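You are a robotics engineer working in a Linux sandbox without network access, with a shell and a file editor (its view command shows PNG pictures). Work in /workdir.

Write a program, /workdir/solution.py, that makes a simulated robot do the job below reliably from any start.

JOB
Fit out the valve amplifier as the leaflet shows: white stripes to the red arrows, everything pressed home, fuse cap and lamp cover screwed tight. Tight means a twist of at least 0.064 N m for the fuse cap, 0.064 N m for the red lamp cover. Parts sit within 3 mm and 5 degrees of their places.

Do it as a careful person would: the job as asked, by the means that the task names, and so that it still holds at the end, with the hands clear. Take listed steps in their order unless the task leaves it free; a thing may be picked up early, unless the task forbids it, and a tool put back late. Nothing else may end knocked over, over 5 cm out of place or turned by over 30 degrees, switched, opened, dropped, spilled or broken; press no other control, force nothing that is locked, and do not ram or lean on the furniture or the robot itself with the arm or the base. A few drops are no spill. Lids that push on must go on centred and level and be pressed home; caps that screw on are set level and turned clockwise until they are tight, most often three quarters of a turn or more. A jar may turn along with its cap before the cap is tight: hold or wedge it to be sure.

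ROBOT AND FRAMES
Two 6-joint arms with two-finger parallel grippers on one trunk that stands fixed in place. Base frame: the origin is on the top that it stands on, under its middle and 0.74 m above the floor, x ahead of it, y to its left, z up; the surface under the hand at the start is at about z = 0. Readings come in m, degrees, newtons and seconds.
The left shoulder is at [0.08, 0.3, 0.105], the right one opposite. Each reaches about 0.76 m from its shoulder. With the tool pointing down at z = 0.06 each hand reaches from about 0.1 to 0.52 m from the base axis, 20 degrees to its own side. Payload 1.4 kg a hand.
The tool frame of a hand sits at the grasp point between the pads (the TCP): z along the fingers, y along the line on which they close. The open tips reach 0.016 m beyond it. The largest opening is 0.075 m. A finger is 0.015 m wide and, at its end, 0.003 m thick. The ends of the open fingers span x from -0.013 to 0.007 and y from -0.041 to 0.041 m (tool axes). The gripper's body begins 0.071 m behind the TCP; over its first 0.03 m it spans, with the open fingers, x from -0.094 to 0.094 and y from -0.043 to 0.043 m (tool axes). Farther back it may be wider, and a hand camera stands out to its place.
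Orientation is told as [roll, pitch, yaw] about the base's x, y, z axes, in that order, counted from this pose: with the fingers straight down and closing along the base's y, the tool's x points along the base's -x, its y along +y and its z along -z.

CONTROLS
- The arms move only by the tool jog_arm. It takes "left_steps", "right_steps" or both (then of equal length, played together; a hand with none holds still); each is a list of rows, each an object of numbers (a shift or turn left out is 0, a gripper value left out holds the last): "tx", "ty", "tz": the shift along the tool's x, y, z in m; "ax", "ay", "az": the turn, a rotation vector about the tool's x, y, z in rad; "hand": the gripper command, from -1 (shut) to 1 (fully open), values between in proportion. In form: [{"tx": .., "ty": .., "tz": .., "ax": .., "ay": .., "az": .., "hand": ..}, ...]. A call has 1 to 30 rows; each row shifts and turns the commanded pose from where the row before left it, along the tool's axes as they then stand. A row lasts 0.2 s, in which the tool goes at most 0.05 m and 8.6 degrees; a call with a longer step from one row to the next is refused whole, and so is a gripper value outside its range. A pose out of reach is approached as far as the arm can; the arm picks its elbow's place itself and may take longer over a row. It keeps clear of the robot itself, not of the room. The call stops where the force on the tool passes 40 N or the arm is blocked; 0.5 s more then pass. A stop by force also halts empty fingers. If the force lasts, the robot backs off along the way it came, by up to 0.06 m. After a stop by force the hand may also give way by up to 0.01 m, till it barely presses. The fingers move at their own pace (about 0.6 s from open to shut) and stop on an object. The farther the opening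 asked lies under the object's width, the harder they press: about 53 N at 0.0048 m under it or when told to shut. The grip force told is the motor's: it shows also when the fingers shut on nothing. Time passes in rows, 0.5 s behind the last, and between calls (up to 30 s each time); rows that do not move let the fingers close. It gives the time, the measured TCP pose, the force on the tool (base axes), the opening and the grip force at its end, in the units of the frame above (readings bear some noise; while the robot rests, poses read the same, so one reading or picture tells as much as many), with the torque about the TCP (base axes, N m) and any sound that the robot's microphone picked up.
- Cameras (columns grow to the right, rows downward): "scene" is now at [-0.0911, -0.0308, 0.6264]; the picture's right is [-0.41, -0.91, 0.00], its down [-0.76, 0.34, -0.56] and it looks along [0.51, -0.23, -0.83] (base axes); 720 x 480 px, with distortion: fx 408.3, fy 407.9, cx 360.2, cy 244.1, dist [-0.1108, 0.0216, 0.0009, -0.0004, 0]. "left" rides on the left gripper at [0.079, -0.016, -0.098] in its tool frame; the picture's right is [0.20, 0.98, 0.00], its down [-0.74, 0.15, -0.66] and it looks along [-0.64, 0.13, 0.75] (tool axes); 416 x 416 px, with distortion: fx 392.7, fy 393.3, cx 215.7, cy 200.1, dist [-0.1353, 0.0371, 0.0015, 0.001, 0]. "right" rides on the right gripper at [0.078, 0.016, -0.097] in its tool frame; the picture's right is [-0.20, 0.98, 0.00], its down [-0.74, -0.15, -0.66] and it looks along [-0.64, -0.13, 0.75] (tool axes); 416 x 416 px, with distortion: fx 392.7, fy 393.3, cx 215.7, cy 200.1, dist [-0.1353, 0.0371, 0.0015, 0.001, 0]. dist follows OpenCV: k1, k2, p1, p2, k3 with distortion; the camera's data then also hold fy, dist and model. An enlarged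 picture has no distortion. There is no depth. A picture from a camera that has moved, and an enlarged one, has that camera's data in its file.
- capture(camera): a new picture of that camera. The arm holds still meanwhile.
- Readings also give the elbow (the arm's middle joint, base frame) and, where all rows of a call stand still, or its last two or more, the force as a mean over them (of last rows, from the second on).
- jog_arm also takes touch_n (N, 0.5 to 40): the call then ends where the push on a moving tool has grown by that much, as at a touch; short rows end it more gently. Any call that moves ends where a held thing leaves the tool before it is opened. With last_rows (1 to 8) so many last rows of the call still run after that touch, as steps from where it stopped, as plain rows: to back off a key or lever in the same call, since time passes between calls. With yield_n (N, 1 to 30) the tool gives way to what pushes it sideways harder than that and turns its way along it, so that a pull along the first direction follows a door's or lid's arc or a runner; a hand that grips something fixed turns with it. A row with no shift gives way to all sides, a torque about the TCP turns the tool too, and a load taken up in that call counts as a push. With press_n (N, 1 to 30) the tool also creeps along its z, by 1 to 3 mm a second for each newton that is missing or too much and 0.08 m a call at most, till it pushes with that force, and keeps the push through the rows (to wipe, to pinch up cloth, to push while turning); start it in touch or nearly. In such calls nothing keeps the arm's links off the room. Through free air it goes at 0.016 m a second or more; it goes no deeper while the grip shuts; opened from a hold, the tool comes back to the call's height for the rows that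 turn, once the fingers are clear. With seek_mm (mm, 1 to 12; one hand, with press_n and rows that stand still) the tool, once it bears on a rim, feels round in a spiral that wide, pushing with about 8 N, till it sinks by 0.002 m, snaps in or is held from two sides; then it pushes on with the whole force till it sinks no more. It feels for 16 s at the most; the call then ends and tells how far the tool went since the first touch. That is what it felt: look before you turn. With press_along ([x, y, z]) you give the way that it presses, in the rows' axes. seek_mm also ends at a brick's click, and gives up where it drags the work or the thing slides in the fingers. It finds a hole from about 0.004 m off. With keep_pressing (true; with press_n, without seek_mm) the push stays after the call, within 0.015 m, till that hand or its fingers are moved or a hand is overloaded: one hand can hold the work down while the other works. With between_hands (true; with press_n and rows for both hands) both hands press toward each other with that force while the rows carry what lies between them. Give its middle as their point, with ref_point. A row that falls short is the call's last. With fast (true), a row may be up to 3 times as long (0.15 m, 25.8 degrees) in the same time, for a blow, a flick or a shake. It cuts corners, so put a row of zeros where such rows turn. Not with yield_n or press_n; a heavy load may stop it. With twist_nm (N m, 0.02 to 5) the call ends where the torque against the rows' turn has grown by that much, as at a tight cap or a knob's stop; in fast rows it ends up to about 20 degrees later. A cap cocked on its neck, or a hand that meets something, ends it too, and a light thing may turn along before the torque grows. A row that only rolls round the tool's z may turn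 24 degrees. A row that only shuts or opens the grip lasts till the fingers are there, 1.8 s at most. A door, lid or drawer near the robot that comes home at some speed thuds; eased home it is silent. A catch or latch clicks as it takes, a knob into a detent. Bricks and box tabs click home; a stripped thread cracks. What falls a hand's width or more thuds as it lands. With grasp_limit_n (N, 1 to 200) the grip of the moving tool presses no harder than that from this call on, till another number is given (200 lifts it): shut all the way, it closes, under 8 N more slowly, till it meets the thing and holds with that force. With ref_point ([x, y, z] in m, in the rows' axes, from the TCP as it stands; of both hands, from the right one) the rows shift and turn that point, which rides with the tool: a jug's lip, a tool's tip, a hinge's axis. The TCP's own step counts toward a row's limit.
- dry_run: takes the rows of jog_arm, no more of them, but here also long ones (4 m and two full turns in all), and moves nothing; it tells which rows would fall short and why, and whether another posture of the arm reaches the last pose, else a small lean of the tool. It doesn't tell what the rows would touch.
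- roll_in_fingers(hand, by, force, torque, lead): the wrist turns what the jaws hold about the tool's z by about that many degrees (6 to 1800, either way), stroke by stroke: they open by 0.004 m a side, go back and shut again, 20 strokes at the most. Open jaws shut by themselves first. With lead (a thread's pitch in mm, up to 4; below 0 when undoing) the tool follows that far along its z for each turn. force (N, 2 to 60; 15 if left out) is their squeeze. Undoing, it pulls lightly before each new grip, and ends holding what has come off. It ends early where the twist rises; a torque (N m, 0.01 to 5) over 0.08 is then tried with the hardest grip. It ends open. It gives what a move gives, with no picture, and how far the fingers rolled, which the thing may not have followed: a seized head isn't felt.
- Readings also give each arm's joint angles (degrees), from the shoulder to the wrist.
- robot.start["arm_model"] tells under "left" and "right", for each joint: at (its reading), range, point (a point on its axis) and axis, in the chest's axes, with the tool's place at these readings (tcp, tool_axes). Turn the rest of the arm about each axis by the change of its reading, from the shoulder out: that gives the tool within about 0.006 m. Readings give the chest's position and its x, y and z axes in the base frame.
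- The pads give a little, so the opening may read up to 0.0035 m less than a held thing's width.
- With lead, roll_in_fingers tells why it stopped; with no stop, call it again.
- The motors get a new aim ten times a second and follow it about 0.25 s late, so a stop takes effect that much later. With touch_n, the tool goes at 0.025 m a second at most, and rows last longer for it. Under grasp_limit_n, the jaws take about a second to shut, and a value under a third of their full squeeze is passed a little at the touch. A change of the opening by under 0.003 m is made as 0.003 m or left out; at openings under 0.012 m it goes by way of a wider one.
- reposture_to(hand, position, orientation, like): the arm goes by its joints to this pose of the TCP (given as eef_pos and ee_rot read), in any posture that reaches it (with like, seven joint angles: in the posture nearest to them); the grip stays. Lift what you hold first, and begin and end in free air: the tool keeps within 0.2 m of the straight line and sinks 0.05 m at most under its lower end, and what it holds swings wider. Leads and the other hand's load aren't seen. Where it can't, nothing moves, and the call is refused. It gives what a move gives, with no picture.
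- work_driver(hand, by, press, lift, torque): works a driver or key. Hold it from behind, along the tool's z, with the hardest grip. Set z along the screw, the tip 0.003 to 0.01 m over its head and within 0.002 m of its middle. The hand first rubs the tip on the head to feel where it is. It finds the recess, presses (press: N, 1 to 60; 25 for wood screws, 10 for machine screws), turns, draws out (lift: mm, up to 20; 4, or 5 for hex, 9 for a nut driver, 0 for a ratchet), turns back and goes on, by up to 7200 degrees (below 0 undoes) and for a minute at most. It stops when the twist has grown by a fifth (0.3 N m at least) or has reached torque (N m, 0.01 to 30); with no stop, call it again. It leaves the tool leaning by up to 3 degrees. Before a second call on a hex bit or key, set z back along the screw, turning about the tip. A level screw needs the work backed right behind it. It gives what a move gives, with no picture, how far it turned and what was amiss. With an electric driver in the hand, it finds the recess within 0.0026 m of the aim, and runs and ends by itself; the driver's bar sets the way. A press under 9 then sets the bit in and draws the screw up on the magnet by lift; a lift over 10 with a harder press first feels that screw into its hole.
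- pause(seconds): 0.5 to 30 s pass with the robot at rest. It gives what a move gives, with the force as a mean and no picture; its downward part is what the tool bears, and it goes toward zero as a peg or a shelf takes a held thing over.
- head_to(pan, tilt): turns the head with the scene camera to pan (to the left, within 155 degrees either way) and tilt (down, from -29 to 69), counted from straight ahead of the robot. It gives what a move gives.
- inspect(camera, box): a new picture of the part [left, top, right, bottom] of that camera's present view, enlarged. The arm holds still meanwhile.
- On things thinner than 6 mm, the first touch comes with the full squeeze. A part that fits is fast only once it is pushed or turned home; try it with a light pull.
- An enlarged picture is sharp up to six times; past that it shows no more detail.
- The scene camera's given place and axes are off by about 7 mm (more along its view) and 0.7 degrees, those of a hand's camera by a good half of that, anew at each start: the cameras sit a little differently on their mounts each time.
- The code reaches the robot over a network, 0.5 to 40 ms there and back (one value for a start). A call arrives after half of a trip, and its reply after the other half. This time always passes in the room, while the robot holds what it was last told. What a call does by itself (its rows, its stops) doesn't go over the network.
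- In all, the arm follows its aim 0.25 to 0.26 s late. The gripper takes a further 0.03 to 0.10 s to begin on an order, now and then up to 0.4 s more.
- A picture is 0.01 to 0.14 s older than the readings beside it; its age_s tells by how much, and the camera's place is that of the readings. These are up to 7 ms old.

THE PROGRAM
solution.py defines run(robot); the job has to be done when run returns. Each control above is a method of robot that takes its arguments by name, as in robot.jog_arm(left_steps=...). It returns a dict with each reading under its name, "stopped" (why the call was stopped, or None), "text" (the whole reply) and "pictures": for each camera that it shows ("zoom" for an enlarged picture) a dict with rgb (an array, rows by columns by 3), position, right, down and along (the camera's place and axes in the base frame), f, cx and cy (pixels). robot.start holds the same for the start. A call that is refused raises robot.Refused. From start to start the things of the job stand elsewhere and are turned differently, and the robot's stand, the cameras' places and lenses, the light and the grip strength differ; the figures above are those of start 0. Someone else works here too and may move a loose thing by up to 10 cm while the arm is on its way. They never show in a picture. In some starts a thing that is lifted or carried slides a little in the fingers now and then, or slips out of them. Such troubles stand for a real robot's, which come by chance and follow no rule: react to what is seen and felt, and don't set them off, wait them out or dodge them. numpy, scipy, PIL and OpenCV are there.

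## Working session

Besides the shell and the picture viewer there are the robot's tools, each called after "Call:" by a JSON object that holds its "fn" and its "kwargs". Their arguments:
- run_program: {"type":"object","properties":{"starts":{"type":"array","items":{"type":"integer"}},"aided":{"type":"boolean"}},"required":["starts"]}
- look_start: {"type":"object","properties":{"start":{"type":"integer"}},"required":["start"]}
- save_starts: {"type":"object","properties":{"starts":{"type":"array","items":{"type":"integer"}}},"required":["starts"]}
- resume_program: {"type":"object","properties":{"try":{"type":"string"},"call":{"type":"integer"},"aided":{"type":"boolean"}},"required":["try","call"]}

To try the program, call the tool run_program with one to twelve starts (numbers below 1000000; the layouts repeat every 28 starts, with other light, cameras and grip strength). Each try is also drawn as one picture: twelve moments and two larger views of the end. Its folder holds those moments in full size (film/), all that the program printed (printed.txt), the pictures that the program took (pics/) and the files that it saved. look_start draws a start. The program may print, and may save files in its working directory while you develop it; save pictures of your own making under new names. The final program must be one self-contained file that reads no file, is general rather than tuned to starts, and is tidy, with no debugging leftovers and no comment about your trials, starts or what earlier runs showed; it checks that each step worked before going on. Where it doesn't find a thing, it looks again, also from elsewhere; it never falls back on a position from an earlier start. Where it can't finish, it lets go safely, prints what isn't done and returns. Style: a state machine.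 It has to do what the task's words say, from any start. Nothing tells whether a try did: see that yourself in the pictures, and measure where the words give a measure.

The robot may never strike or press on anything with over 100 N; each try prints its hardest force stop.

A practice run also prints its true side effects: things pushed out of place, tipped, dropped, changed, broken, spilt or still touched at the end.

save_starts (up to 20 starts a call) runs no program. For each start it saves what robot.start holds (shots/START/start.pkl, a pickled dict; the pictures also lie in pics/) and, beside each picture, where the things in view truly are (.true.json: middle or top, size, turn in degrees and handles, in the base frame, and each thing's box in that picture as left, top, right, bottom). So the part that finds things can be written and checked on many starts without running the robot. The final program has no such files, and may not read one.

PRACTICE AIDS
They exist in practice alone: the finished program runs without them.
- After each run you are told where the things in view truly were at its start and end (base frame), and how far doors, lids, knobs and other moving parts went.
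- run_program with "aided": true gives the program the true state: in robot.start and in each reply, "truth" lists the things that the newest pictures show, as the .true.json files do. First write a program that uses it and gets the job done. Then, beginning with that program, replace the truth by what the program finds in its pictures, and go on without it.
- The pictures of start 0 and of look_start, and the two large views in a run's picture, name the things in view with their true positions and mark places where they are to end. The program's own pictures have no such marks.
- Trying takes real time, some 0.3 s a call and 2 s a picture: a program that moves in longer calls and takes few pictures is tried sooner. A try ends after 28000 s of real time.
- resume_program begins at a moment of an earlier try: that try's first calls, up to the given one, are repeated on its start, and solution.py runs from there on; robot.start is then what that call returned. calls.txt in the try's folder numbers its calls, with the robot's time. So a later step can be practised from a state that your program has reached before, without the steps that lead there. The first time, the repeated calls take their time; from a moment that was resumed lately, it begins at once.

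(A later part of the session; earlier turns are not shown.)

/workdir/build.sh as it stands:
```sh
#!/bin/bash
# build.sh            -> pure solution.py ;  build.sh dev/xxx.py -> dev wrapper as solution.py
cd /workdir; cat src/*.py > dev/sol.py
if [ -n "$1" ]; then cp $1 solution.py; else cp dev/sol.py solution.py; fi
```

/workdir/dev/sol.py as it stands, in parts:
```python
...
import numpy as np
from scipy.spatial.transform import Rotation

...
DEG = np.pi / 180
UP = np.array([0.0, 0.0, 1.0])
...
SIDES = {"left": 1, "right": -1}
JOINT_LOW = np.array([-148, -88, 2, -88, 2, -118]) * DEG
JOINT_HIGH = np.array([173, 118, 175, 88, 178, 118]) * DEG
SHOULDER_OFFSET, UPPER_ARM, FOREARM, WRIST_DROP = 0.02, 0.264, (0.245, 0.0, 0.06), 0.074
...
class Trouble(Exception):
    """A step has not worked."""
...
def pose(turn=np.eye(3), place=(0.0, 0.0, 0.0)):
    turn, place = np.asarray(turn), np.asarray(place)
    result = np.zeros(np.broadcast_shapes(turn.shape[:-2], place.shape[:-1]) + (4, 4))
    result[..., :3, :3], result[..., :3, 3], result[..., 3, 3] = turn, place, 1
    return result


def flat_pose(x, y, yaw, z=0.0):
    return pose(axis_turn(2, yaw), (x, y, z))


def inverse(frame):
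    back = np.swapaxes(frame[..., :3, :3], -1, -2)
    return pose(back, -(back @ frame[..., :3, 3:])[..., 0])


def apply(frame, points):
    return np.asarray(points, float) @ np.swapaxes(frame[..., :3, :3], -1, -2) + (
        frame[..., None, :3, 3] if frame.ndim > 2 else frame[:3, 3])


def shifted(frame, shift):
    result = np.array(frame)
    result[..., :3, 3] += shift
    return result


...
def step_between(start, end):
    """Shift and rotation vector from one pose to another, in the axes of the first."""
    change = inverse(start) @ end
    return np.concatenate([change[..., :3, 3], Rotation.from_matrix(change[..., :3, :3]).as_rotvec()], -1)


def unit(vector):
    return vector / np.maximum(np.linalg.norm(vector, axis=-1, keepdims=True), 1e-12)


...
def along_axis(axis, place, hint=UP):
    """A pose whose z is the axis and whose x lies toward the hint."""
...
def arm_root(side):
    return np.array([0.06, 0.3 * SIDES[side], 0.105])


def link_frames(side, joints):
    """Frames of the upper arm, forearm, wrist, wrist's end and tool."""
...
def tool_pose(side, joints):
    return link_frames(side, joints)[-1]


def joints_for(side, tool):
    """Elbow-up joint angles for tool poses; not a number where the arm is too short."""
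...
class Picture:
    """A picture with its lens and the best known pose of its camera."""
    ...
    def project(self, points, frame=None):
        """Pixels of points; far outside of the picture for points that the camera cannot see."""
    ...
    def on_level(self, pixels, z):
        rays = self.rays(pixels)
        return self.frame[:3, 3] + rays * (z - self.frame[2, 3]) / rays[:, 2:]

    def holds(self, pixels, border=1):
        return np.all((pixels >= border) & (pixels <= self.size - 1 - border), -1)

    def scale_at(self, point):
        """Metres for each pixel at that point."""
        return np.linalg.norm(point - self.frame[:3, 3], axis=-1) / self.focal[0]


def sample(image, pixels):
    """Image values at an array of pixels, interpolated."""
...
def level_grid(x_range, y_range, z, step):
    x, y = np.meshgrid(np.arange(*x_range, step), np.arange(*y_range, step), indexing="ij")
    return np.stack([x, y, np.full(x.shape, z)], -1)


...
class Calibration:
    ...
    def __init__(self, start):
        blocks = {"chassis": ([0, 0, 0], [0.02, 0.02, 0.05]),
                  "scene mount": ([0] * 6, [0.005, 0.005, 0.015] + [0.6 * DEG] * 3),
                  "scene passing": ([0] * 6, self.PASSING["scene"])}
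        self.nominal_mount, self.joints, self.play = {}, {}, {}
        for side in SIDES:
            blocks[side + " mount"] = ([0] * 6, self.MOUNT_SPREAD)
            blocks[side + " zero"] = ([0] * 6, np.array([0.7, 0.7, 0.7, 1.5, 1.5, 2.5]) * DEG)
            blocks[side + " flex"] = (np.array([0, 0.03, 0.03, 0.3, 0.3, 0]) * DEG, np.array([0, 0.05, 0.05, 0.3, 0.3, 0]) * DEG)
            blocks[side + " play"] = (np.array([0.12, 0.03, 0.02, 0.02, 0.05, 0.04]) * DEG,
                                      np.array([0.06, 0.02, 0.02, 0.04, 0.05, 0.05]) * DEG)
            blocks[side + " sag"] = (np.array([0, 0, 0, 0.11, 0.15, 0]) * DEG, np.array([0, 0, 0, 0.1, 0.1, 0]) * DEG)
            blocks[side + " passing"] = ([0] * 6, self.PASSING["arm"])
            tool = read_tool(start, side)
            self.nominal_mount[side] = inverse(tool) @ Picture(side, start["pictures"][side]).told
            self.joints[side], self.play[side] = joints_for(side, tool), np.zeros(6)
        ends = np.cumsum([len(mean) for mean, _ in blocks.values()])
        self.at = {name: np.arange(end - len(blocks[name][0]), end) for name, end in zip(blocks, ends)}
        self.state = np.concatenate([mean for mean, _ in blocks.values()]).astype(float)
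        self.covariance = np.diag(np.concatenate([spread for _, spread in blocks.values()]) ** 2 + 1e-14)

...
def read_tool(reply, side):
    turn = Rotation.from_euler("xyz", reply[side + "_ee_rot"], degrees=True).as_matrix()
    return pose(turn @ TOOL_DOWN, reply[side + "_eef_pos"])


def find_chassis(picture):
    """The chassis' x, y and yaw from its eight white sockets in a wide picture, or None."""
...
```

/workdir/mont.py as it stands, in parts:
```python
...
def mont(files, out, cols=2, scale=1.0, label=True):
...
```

```bash
cd /workdir; rm -f /tmp/a.png; cat > /tmp/v.py <<'E'
import sys,pickle,json,glob; sys.path[:0]=['/workdir','/workdir/dev']
from sol import *; from mont import mont
parts=('white fuse','pilot bulb','tall valve','rectifier valve','blue capacitor','short valve','valve shield','fuse cap','red lamp cover','cream knob')
seen={}
for s in range(28):
    for f in glob.glob(f'shots/{s}/pics/*.true.json'):
        j=json.load(open(f)); j=j if isinstance(j,list) else j.get('things',j)
        for o in j:
            if o['name'] not in parts: seen.setdefault(o['name'],{})[s]=o
for n,d in seen.items():
    print(n,len(d))
    for s,o in list(d.items())[:5]: print('  ',s,o['centre'],o['size'],o['yaw'],o['tilt'],o['foot_top_z'])
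ims=[]
rec=pickle.load(open('/workdir/runs/007_start8/rec.pkl','rb'))
ch=[(o,p) for o,p in rec if o['name']=='chassis']
def box(im,p,F,lo,hi,col):
    c=np.array(list(itertools.product(*zip(lo,hi))))
    for i in range(8):
        for j in range(i):
            if (c[i]!=c[j]).sum()==1: cv2.line(im,*[tuple(int(round(v)) for v in p.project(apply(F,x))) for x in (c[i],c[j])],col,1)
for o,p in (ch[0],ch[2]):
    im=(255*(p.rgb[...,::-1]/255.)**.6).astype(np.uint8).copy(); F=o['frame']
    box(im,p,F,(-.0905,-.177,0),(.0995,.183,.055),(0,255,0)); box(im,p,F,(.037,-.165,.055),(.093,-.085,.124),(0,0,255)); box(im,p,F,(.037,.13,.055),(.093,.175,.105),(0,0,255)); ims.append(im)
mont(ims+['shots/5/pics/000_scene.png','shots/27/pics/000_scene.png'],'/tmp/a.png',2)
E
python3 /tmp/v.py
```

```text
(no output)
```

View /tmp/a.png

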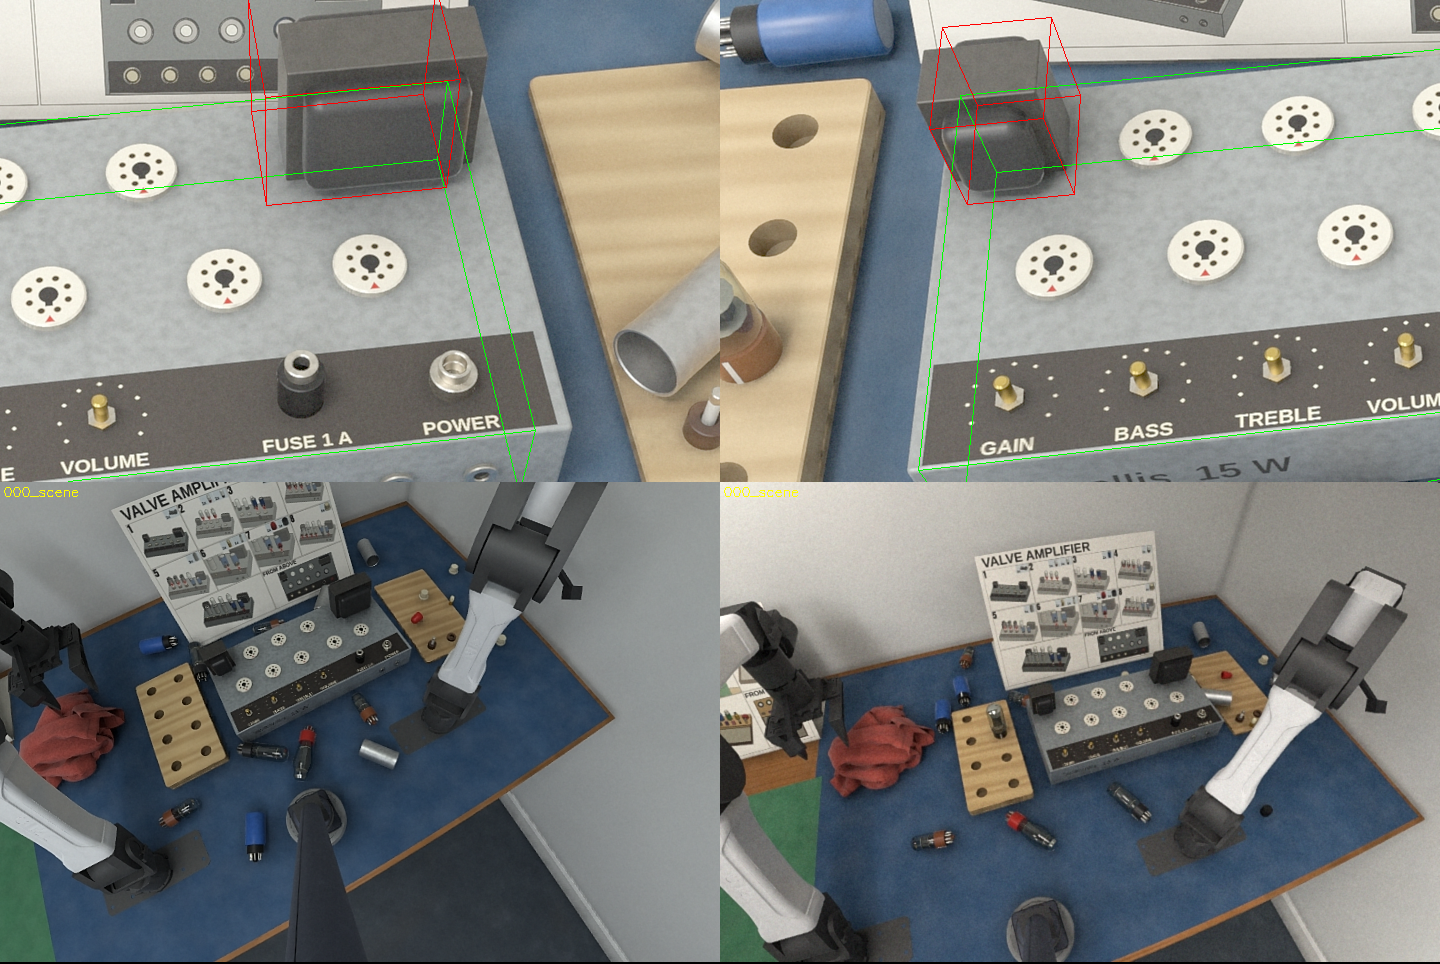

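```bash
cd /workdir; rm -f /tmp/a.png; cat > /tmp/v.py <<'E'
import sys,pickle,json,glob; sys.path[:0]=['/workdir','/workdir/dev']
from sol import *; from mont import mont
np.set_printoptions(precision=4,suppress=True,linewidth=200)
rec=pickle.load(open('/workdir/runs/007_start8/rec.pkl','rb'))
ch=[(o,p) for o,p in rec if o['name']=='chassis']
def bp(k,px,z): o,p=ch[k]; print(k,z,apply(inverse(o['frame']),p.on_level(np.array(px,float),z))[:,:2].tolist().__repr__()[:0],apply(inverse(o['frame']),p.on_level(np.array(px,float),z))[:,:2].ravel())
bp(0,[(286,180),(474,163),(571,428),(305,190)],.055); bp(0,[(278,68),(487,50),(282,22),(470,7)],.124)
bp(2,[(189,470),(342,167),(250,195)],.055)
for z in(.1,.105): bp(2,[(199,102),(321,90),(204,48),(321,37)],z)
ims=[]
for s in (0,2,5,7,10,13,16,19,22,23,26,27):
    st=pickle.load(open(f'shots/{s}/start.pkl','rb')); p=Picture('scene',st['pictures']['scene']); F=flat_pose(*find_chassis(p)); k=.003
    g=level_grid((-.5,.45),(-.62,.7),0,k)[::-1,::-1]; px=p.project(apply(F,g)); im=(sample(p.rgb,px)*p.holds(px)[...,None])[...,::-1].copy()
    def P(x,y): return (int((.7-y)/k),int((.45-x)/k))
    cv2.line(im,P(.37,.7),P(.37,-.62),(0,255,255)); cv2.line(im,P(.45,-.52),P(-.5,-.52),(0,255,255)); cv2.line(im,P(.17,.2),P(.17,-.2),(0,0,255))
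    cv2.rectangle(im,P(.2,.62),P(-.02,.4),(0,255,0)); cv2.putText(im,str(s),(5,20),0,.6,(255,255,255)); ims.append(im)
mont(ims,'/tmp/a.png',4)
E
python3 /tmp/v.py
```

```text
0 0.055  [ 0.0502 -0.0957  0.0492 -0.18   -0.0916 -0.1915  0.0434 -0.1032]
0 0.124  [ 0.0523 -0.0924  0.0513 -0.1792  0.0782 -0.0974  0.0768 -0.177 ]
2 0.055  [-0.0899  0.1864  0.0523  0.1358  0.0419  0.1741]
2 0.1  [0.0567 0.1826 0.0569 0.1333 0.0868 0.1835 0.0869 0.135 ]
2 0.105  [0.0521 0.1806 0.0523 0.1317 0.082  0.1815 0.082  0.1334]
```

View /tmp/a.png

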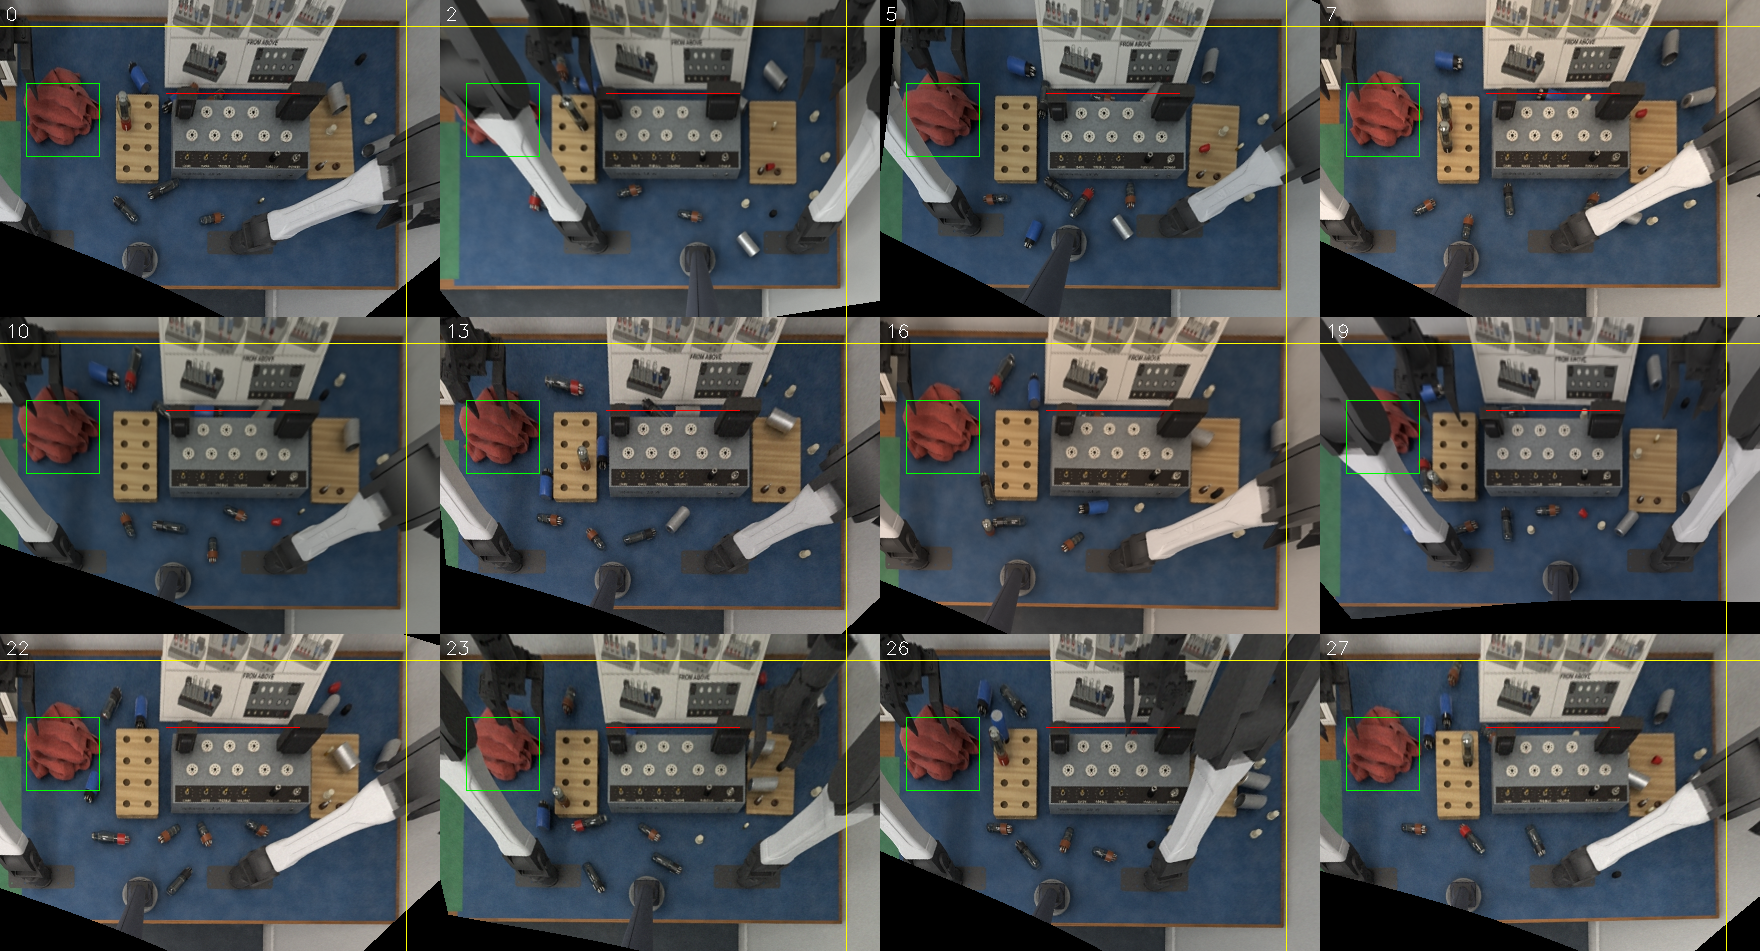

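```bash
cd /workdir; rm -f /tmp/a.png
cat > /tmp/v.py <<'E'
import sys,pickle; sys.path[:0]=['/workdir','/workdir/dev']
from sol import *; from mont import mont
def view(p,c,a,hu,hw,s,tag):
    v=unit(c-p.frame[:3,3]); n=unit(np.cross(a,v))
    u,w=np.meshgrid(np.arange(-hu,hu,s),np.arange(-hw,hw,s))
    im=sample(p.rgb,p.project(c+u[...,None]*a+w[...,None]*n))[...,::-1].copy(); im=(255*(im/255.)**.75).astype(np.uint8)
    for x in np.arange(-60,61,5):
        k=int((x/1000+hu)/s)
        if x%10==0: cv2.putText(im,'%d'%x,(k-8,12),0,.4,(0,255,255))
        for y in np.arange(-20,21,5): cv2.circle(im,(k,int((y/1000+hw)/s)),1,(0,255,0) if y else (0,0,255),-1)
    cv2.putText(im,'%s %.2f'%(tag,v@a),(5,im.shape[0]-8),0,.45,(255,255,255)); return im
big=[];small=[];done={}
for run in ('007_start8','007_start2'):
  rec=pickle.load(open(f'/workdir/runs/{run}/rec.pkl','rb'))
  for o,p in rec:
    if 'centre' not in o: continue
    c=np.array(o['centre']); h=(o['yaw']-90)*DEG; t=o['tilt']*DEG; a=np.array([np.cos(h)*np.sin(t),np.sin(h)*np.sin(t),np.cos(t)])
    if o['name']=='rectifier valve' or (o['name']=='tall valve' and run[-1]=='2' and o['tilt']<5): big.append(view(p,c,a,.085,.035,.0002,o['name']))
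    elif o['size'][2]<.04 and done.get((o['name'],run),0)<1: done[o['name'],run]=1; small.append(view(p,c,a,.034,.03,.0002,'%s %d %d'%(o['name'],o['yaw'],o['tilt'])))
mont(big[:2],'/tmp/b.png',2); mont(small[:10],'/tmp/c.png',5); A=cv2.imread('/tmp/b.png');B=cv2.imread('/tmp/c.png'); cv2.imwrite('/tmp/a.png',np.vstack([A[:,:1700],B[:,:1700]]))
E
python3 /tmp/v.py
```

```text
(no output)
```

View /tmp/a.png

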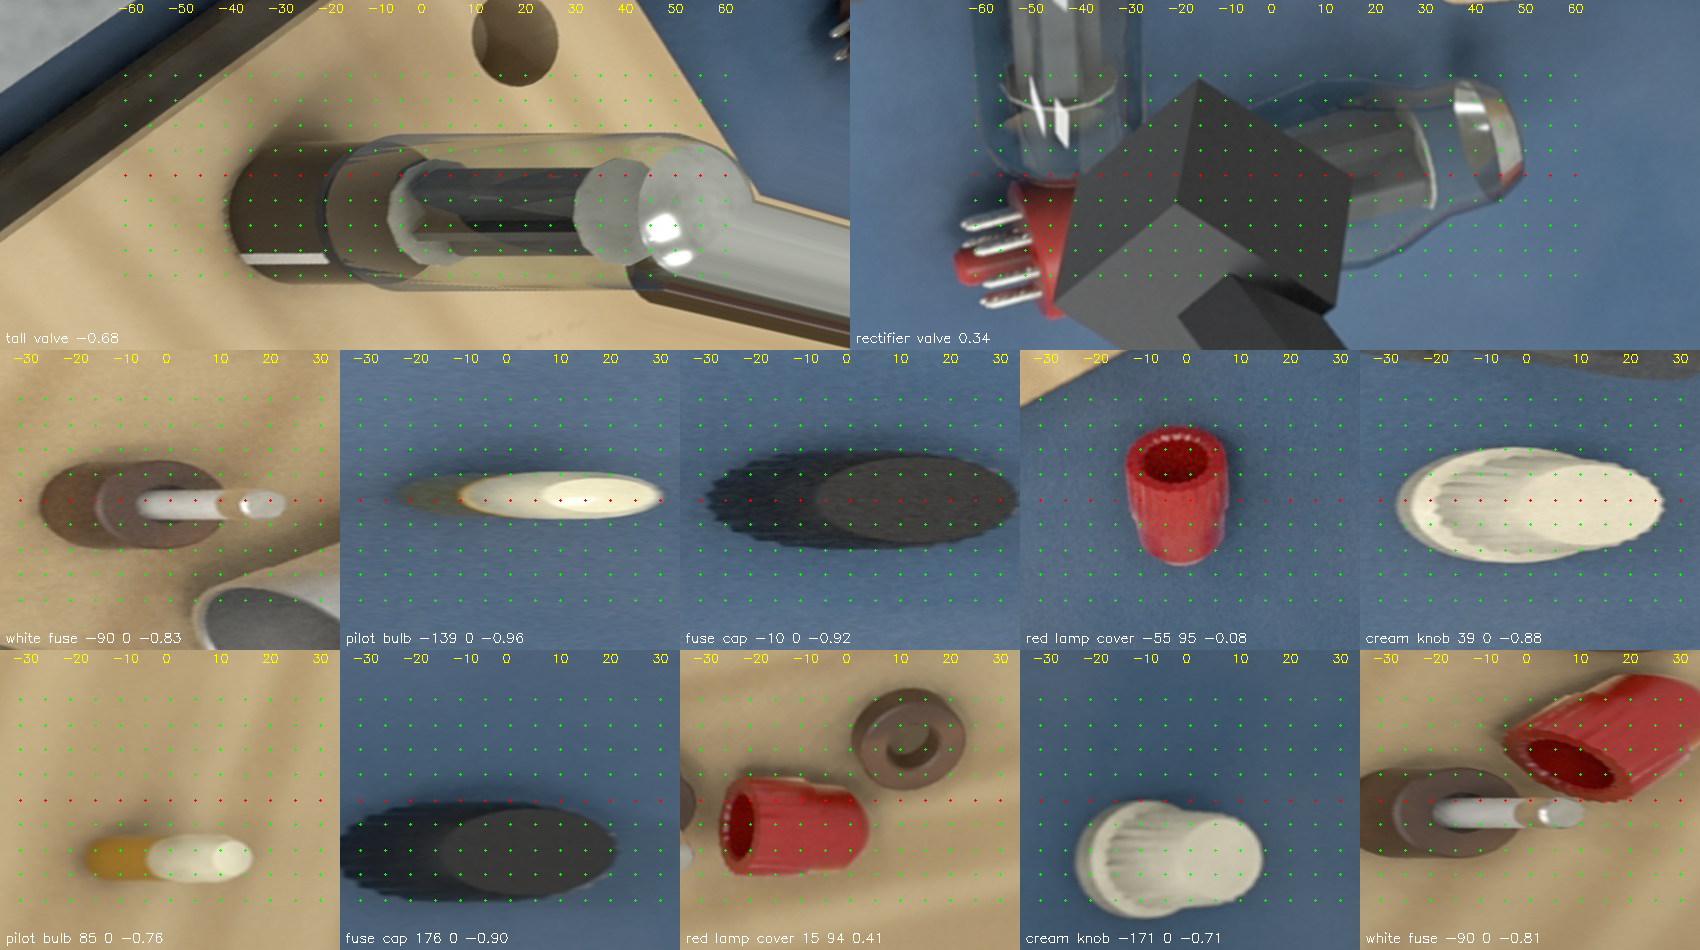

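```bash
cd /workdir; git init -q 2>/dev/null; cat > src/40_space.py <<'E'

# ----------------------------------------------------------------------------
# Obstacles, the arm's own shape, and routes between postures
# ----------------------------------------------------------------------------

FAR = 0.06
TIP_Z, FINGER_EDGE_X = 0.016, 0.007


@dataclass
class Solid:
    """A box, or a cylinder round its z, given by the pose of its middle and its half sizes."""

    frame: np.ndarray
    half: np.ndarray
    is_round: bool = False

    def distance(self, points):
        local = abs((points - self.frame[:3, 3]) @ self.frame[:3, :3])
        if self.is_round:
            beyond = np.stack([np.hypot(local[..., 0], local[..., 1]), local[..., 2]], -1) - self.half[1:]
        else:
            beyond = local - self.half
        return np.linalg.norm(np.maximum(beyond, 0), axis=-1) + np.minimum(beyond.max(-1), 0)

    def corners(self):
        if self.is_round:
            outline = [(np.cos(a), np.sin(a), z) for a in np.arange(16) * np.pi / 8 for z in (-1, 1)]
        else:
            outline = list(itertools.product((-1, 1), repeat=3))
        return apply(self.frame, outline * self.half)


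def box(frame, low, high):
    return Solid(frame @ pose(place=np.add(low, high) / 2), np.subtract(high, low) / 2)


def cylinder(frame, radius, bottom, top, centre=(0.0, 0.0)):
    return Solid(frame @ pose(place=(*centre, (bottom + top) / 2)), np.array([radius, radius, (top - bottom) / 2]), True)


def rod(start, end, radius):
    return cylinder(along_axis(np.subtract(end, start), start), radius, 0, np.linalg.norm(np.subtract(end, start)))


def gaps(solids, centres, radii, floor=True):
    """The least distance, up to FAR, between the solids and each set of spheres."""
    flat, radii = centres.reshape(-1, 3), np.broadcast_to(radii, centres.shape[:-1]).ravel()
    least = np.minimum(flat[:, 2] - radii, FAR) if floor else np.full(len(flat), FAR)
    x, y, z = np.ascontiguousarray(flat.T)
    low, high, reach = flat.min(0), flat.max(0), radii + FAR
    for solid in solids:
        middle, extent = solid.frame[:3, 3], abs(solid.frame[:3, :3]) @ solid.half
        if np.all((middle + extent + 2 * FAR > low) & (middle - extent - 2 * FAR < high)):
            near = np.flatnonzero((abs(x - middle[0]) < extent[0] + reach) & (abs(y - middle[1]) < extent[1] + reach)
                                  & (abs(z - middle[2]) < extent[2] + reach))
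            least[near] = np.minimum(least[near], solid.distance(flat[near]) - radii[near])
    return least.reshape(centres.shape[:-1]).min(-1)


def finger_back(z):
    """How far the finger's slanted edge reaches along the tool's x."""
    return np.interp(z, (-0.058, -0.04, TIP_Z), (-0.095, -0.058, -0.007))


def finger_thickness(z):
    return np.interp(z, (-0.058, -0.02, TIP_Z), (0.028, 0.013, 0.003))


def hand_spheres(side, opening):
    """Spheres (x, y, z, radius) that fill the hand, in the tool's frame."""
    spheres = []
    for z in (0.0145, 0.008, 0.0, -0.01, -0.022, -0.036, -0.052):
        thickness = finger_thickness(z)
        radius = min(thickness / 2, 0.006)
        for x in np.linspace(FINGER_EDGE_X - radius, finger_back(z) + radius, 2 if z > 0 else 3 if z > -0.03 else 4):
            for out in {radius, thickness - radius}:
                spheres += [(x, sign * (opening / 2 + out), z, radius) for sign in (-1, 1)]
    spheres += [(x, y, -0.076, 0.016) for x in (-0.084, -0.059, -0.034, -0.009) for y in (-0.031, 0, 0.031)]
    spheres += [(-0.044, 0, z, 0.032) for z in (-0.11, -0.145)] + [(-0.085, 0, -0.102, 0.018)]
    spheres += [(x, -0.016 * SIDES[side] * (x + 0.02) / 0.1, -0.122, 0.01) for x in (0.0, 0.025, 0.05)]
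    return np.array(spheres + [(0.085, -0.016 * SIDES[side], -0.109, 0.022)])


LINK_SPHERES = [np.array(spheres) for spheres in (
    [(0, 0, z, 0.048) for z in (0.13, 0.2, UPPER_ARM)],
    [(x, 0, 0.06, 0.042) for x in (0.03, 0.09, 0.15, 0.2)],
    [(0, 0, 0, 0.045), (0.05, 0, -0.02, 0.04), (0.06, 0, -0.065, 0.045), (0, 0, -WRIST_DROP, 0.036)])]


def arm_spheres(side, joints, on_tool):
    """Centres and radii of the spheres of the arm's links and of those that ride on the tool."""
    frames = link_frames(side, np.reshape(joints, (-1, 6)))
    sets = LINK_SPHERES + [on_tool]
    centres = [apply(frame, spheres[:, :3]) for frame, spheres in zip(frames[:3] + frames[-1:], sets)]
    return np.concatenate(centres, -2), np.concatenate(sets)[:, 3]


def arm_solids(side, joints):
    upper, fore, wrist, _, tool = link_frames(side, joints)
    return [rod(upper[:3, 3], fore[:3, 3], 0.05), rod(apply(fore, (-0.04, 0, 0.03)), wrist[:3, 3], 0.06),
            box(wrist, (-0.045, -0.045, -0.11), (0.105, 0.045, 0.045)),
            box(tool, (-0.1, -0.06, -0.16), (0.01, 0.06, TIP_Z)), box(tool, (0, -0.04, -0.135), (0.105, 0.04, -0.085))]


def trunk_solids():
    return [cylinder(pose(), 0.052, 0, 0.03), rod((0, 0, 0), (-0.01, 0, 0.2), 0.03), rod((0, 0, 0.15), (-0.11, 0, 0.66), 0.035)] + [
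        cylinder(pose(), 0.047, 0, 0.14, arm_root(side)[:2]) for side in SIDES]


def sweep(start, end):
    """The size of a joint move, roughly in rows at the plain pace."""
    return np.max(abs(end - start) / (np.array([6, 6, 6.5, 8, 8, 8]) * DEG), axis=-1)


class Router:
    """Finds routes for one arm, with what rides on its tool, among solids."""

    ROOM = 0.022

    def __init__(self, side, solids, on_tool):
        self.side, self.solids, self.on_tool = side, solids, on_tool

    def gaps(self, joints):
        return gaps(self.solids, *arm_spheres(self.side, joints, self.on_tool))

    def ways_out(self, joints):
        """Postures above this one and nearer to the shoulder."""
        tool = tool_pose(self.side, joints)
        inward = unit((arm_root(self.side) - tool[:3, 3]) * (1, 1, 0))
        shifts = [UP * up + inward * back for up, back in ((0.03, 0), (0.07, 0), (0.12, 0), (0.07, 0.04), (0.13, 0.06), (0.19, 0.1))]
        found = joints_for(self.side, np.array([shifted(tool, shift) for shift in shifts + [-0.06 * tool[:3, 2]]]))
        raised = [joints - np.array([0, bend, 0, 0, 0, 0]) * DEG for bend in (8, 18, 32)]
        folded = [np.r_[joints[0], np.array([-30, 90, 70, 90]) * DEG, joints[5]]]
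        found = np.concatenate([found[~np.isnan(found).any(1)], raised, folded])
        return np.clip(found, JOINT_LOW, JOINT_HIGH)

    def route(self, start, goal):
        """Postures from the start to the goal, joined by free straight joint moves."""
        ends = np.array([start, goal])
        end_gaps, end_places = self.gaps(ends) - 0.0015, tool_pose(self.side, ends)[:, :3, 3]

        def is_free(first, second):
            joints = np.linspace(first, second, 2 + int(4 * sweep(first, second)))
            away = np.linalg.norm(tool_pose(self.side, joints)[:, None, :3, 3] - end_places, axis=-1)
            return np.all(self.gaps(joints) >= np.minimum(self.ROOM, (end_gaps + 0.2 * np.maximum(away - 0.02, 0)).min(1)))

        if is_free(start, goal):
            return ends
        nodes = np.concatenate([ends, self.ways_out(start), self.ways_out(goal)])
        chance = np.random.default_rng(0)
        blocked = np.zeros((2, 2), bool)
        for _ in range(4):
            blocked = np.pad(blocked, (0, len(nodes) - len(blocked)))
            lengths, checked = sweep(nodes[:, None], nodes) + 1, set()
            for _ in range(120):
                length, before = dijkstra(np.where(blocked, 0, lengths), indices=0, return_predecessors=True)
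                if np.isinf(length[1]):
                    break
                chain = [1]
                while chain[-1]:
                    chain.append(before[chain[-1]])
                for edge in zip(chain, chain[1:]):
                    if edge not in checked and not is_free(*nodes[list(edge)]):
                        blocked[edge] = blocked[edge[::-1]] = True
                        break
                    checked.add(edge)
                else:
                    return nodes[chain[::-1]]
            more = np.clip(nodes[chance.integers(len(nodes), size=60)] + chance.normal(0, 14 * DEG, (60, 6)), JOINT_LOW, JOINT_HIGH)
            nodes = np.concatenate([nodes, more[np.argsort(-self.gaps(more), kind="stable")[:12]]])
        raise Trouble("no free route")

    def rows(self, route):
        """A posture for each row: quick in open space, slow near things, round corners and at both ends."""
        rows = []
        for first, second in zip(route, route[1:]):
            joints = np.linspace(first, second, 3 + int(4 * sweep(first, second)))
            tools = tool_pose(self.side, joints)
            steps = step_between(tools[:-1], tools[1:])
            pace = np.interp(minimum_filter1d(self.gaps(joints), 5)[1:], (0.005, 0.025, FAR), (0.45, 1.0, 2.0))
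            times = np.maximum(np.linalg.norm(steps[:, :3], axis=1) / 0.047, np.linalg.norm(steps[:, 3:], axis=1) / (9 * DEG))
            done = np.cumsum(times) - times / 2
            pace = np.minimum(pace, np.sqrt(0.25 + 1.2 * np.minimum(done, times.sum() - done)))
            clock = np.r_[0, np.cumsum(np.maximum(times / pace, 1e-6))]
            ticks = np.linspace(0, clock[-1], 1 + int(np.ceil(clock[-1])))[1:]
            rows += list(first + np.interp(ticks, clock, np.linspace(0, 1, len(clock)))[:, None] * (second - first))
        return np.array(rows)
E
sed -i 's/^from scipy.spatial.transform import Rotation/from scipy.ndimage import minimum_filter1d\nfrom scipy.sparse.csgraph import dijkstra\nfrom scipy.spatial.transform import Rotation/' src/10_geometry.py; ./build.sh dev/e5.py
rm -f /tmp/a.png; cat > /tmp/v.py <<'E'
import sys,pickle,time; sys.path[:0]=['/workdir','/workdir/dev']
from sol import *; from mont import mont
np.set_printoptions(precision=3,suppress=True,linewidth=200)
ims=[]
for s in (2,23):
    st=pickle.load(open(f'shots/{s}/start.pkl','rb')); p=Picture('scene',st['pictures']['scene']); im=p.rgb[...,::-1].copy()
    for S in SIDES:
        q=joints_for(S,read_tool(st,S)); c,r=arm_spheres(S,q,hand_spheres(S,.075))
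        for x,rr in zip(c[0],r):
            px=p.project(x)
            if px[0]>-1000: cv2.circle(im,tuple(int(v) for v in px),int(rr/p.scale_at(x)),(0,255,0))
    for so in trunk_solids():
        px=p.project(so.corners()); px=px[px[:,0]>-5000]; cv2.polylines(im,[cv2.convexHull(px.astype(np.int32))],True,(0,0,255))
    ims.append(im)
mont(ims,'/tmp/a.png',2)
print(len(hand_spheres('left',.04)))
# park search
cam=np.array([-.09,-.02,.63]); g=level_grid((.02,.68),(-.76,-.05),.015,.02).reshape(-1,3); d=g-cam; Ln=np.linalg.norm(d,axis=1); d/=Ln[:,None]
res=[]; S='right'; hs=hand_spheres(S,.05)[-20:]
for q in itertools.product((-40,-20,0,20,40,60,90,120,150),(-85,-60,-30,0,30),(40,70,100,130,165),(-40,0,40,80)):
    q=np.r_[q,90,0]*DEG; c,r=arm_spheres(S,q,hand_spheres(S,.05)[::6]); c=c[0]
    gp=gaps(trunk_solids(),c[None,1:],r[1:])[0]
    if gp<.05 or c[:,1].min()<-.68 or (c[3:,2]-r[3:]).min()<.12: continue
    t=(c-cam)@d.T; dist=np.sqrt(np.maximum(((c-cam)**2).sum(1)[:,None]-t*t,0)); hid=((dist<r[:,None]+.02)&(t>0)).any(0).mean()
    res.append((hid,sweep(q,np.array([-15,-10,90,70,90,0])*DEG),q/DEG,tool_pose(S,q)[:3,3]))
res.sort(key=lambda e:e[0]+.004*e[1])
for r in res[:10]: print(r)
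E
python3 /tmp/v.py
```

```text
83
(np.float64(0.006734006734006734), np.float64(12.5), array([  0., -85., 100.,   0.,  90.,   0.]), array([-0.073, -0.3  ,  0.601]))
(np.float64(0.02356902356902357), np.float64(8.333333333333332), array([  0., -60.,  40.,  40.,  90.,   0.]), array([-0.165, -0.3  ,  0.657]))
(np.float64(0.02356902356902357), np.float64(8.333333333333332), array([  0., -60.,  40.,  80.,  90.,   0.]), array([-0.059, -0.3  ,  0.529]))
(np.float64(0.02356902356902357), np.float64(8.333333333333332), array([  0., -60.,  70.,  40.,  90.,   0.]), array([ 0.047, -0.3  ,  0.609]))
(np.float64(0.02356902356902357), np.float64(8.333333333333332), array([  0., -60.,  70.,  80.,  90.,   0.]), array([ 0.075, -0.3  ,  0.445]))
(np.float64(0.02356902356902357), np.float64(8.75), array([  0., -60.,  40.,   0.,  90.,   0.]), array([-0.33 , -0.3  ,  0.688]))
(np.float64(0.02356902356902357), np.float64(8.75), array([  0., -60.,  70.,   0.,  90.,   0.]), array([-0.08 , -0.3  ,  0.718]))
(np.float64(0.025252525252525252), np.float64(8.333333333333332), array([-20., -60.,  40.,  40.,  90.,   0.]), array([-0.152, -0.223,  0.657]))
(np.float64(0.025252525252525252), np.float64(8.333333333333332), array([-20., -60.,  40.,  80.,  90.,   0.]), array([-0.052, -0.259,  0.529]))
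(np.float64(0.025252525252525252), np.float64(8.333333333333332), array([-20., -60.,  70.,  40.,  90.,   0.]), array([ 0.048, -0.296,  0.609]))
```

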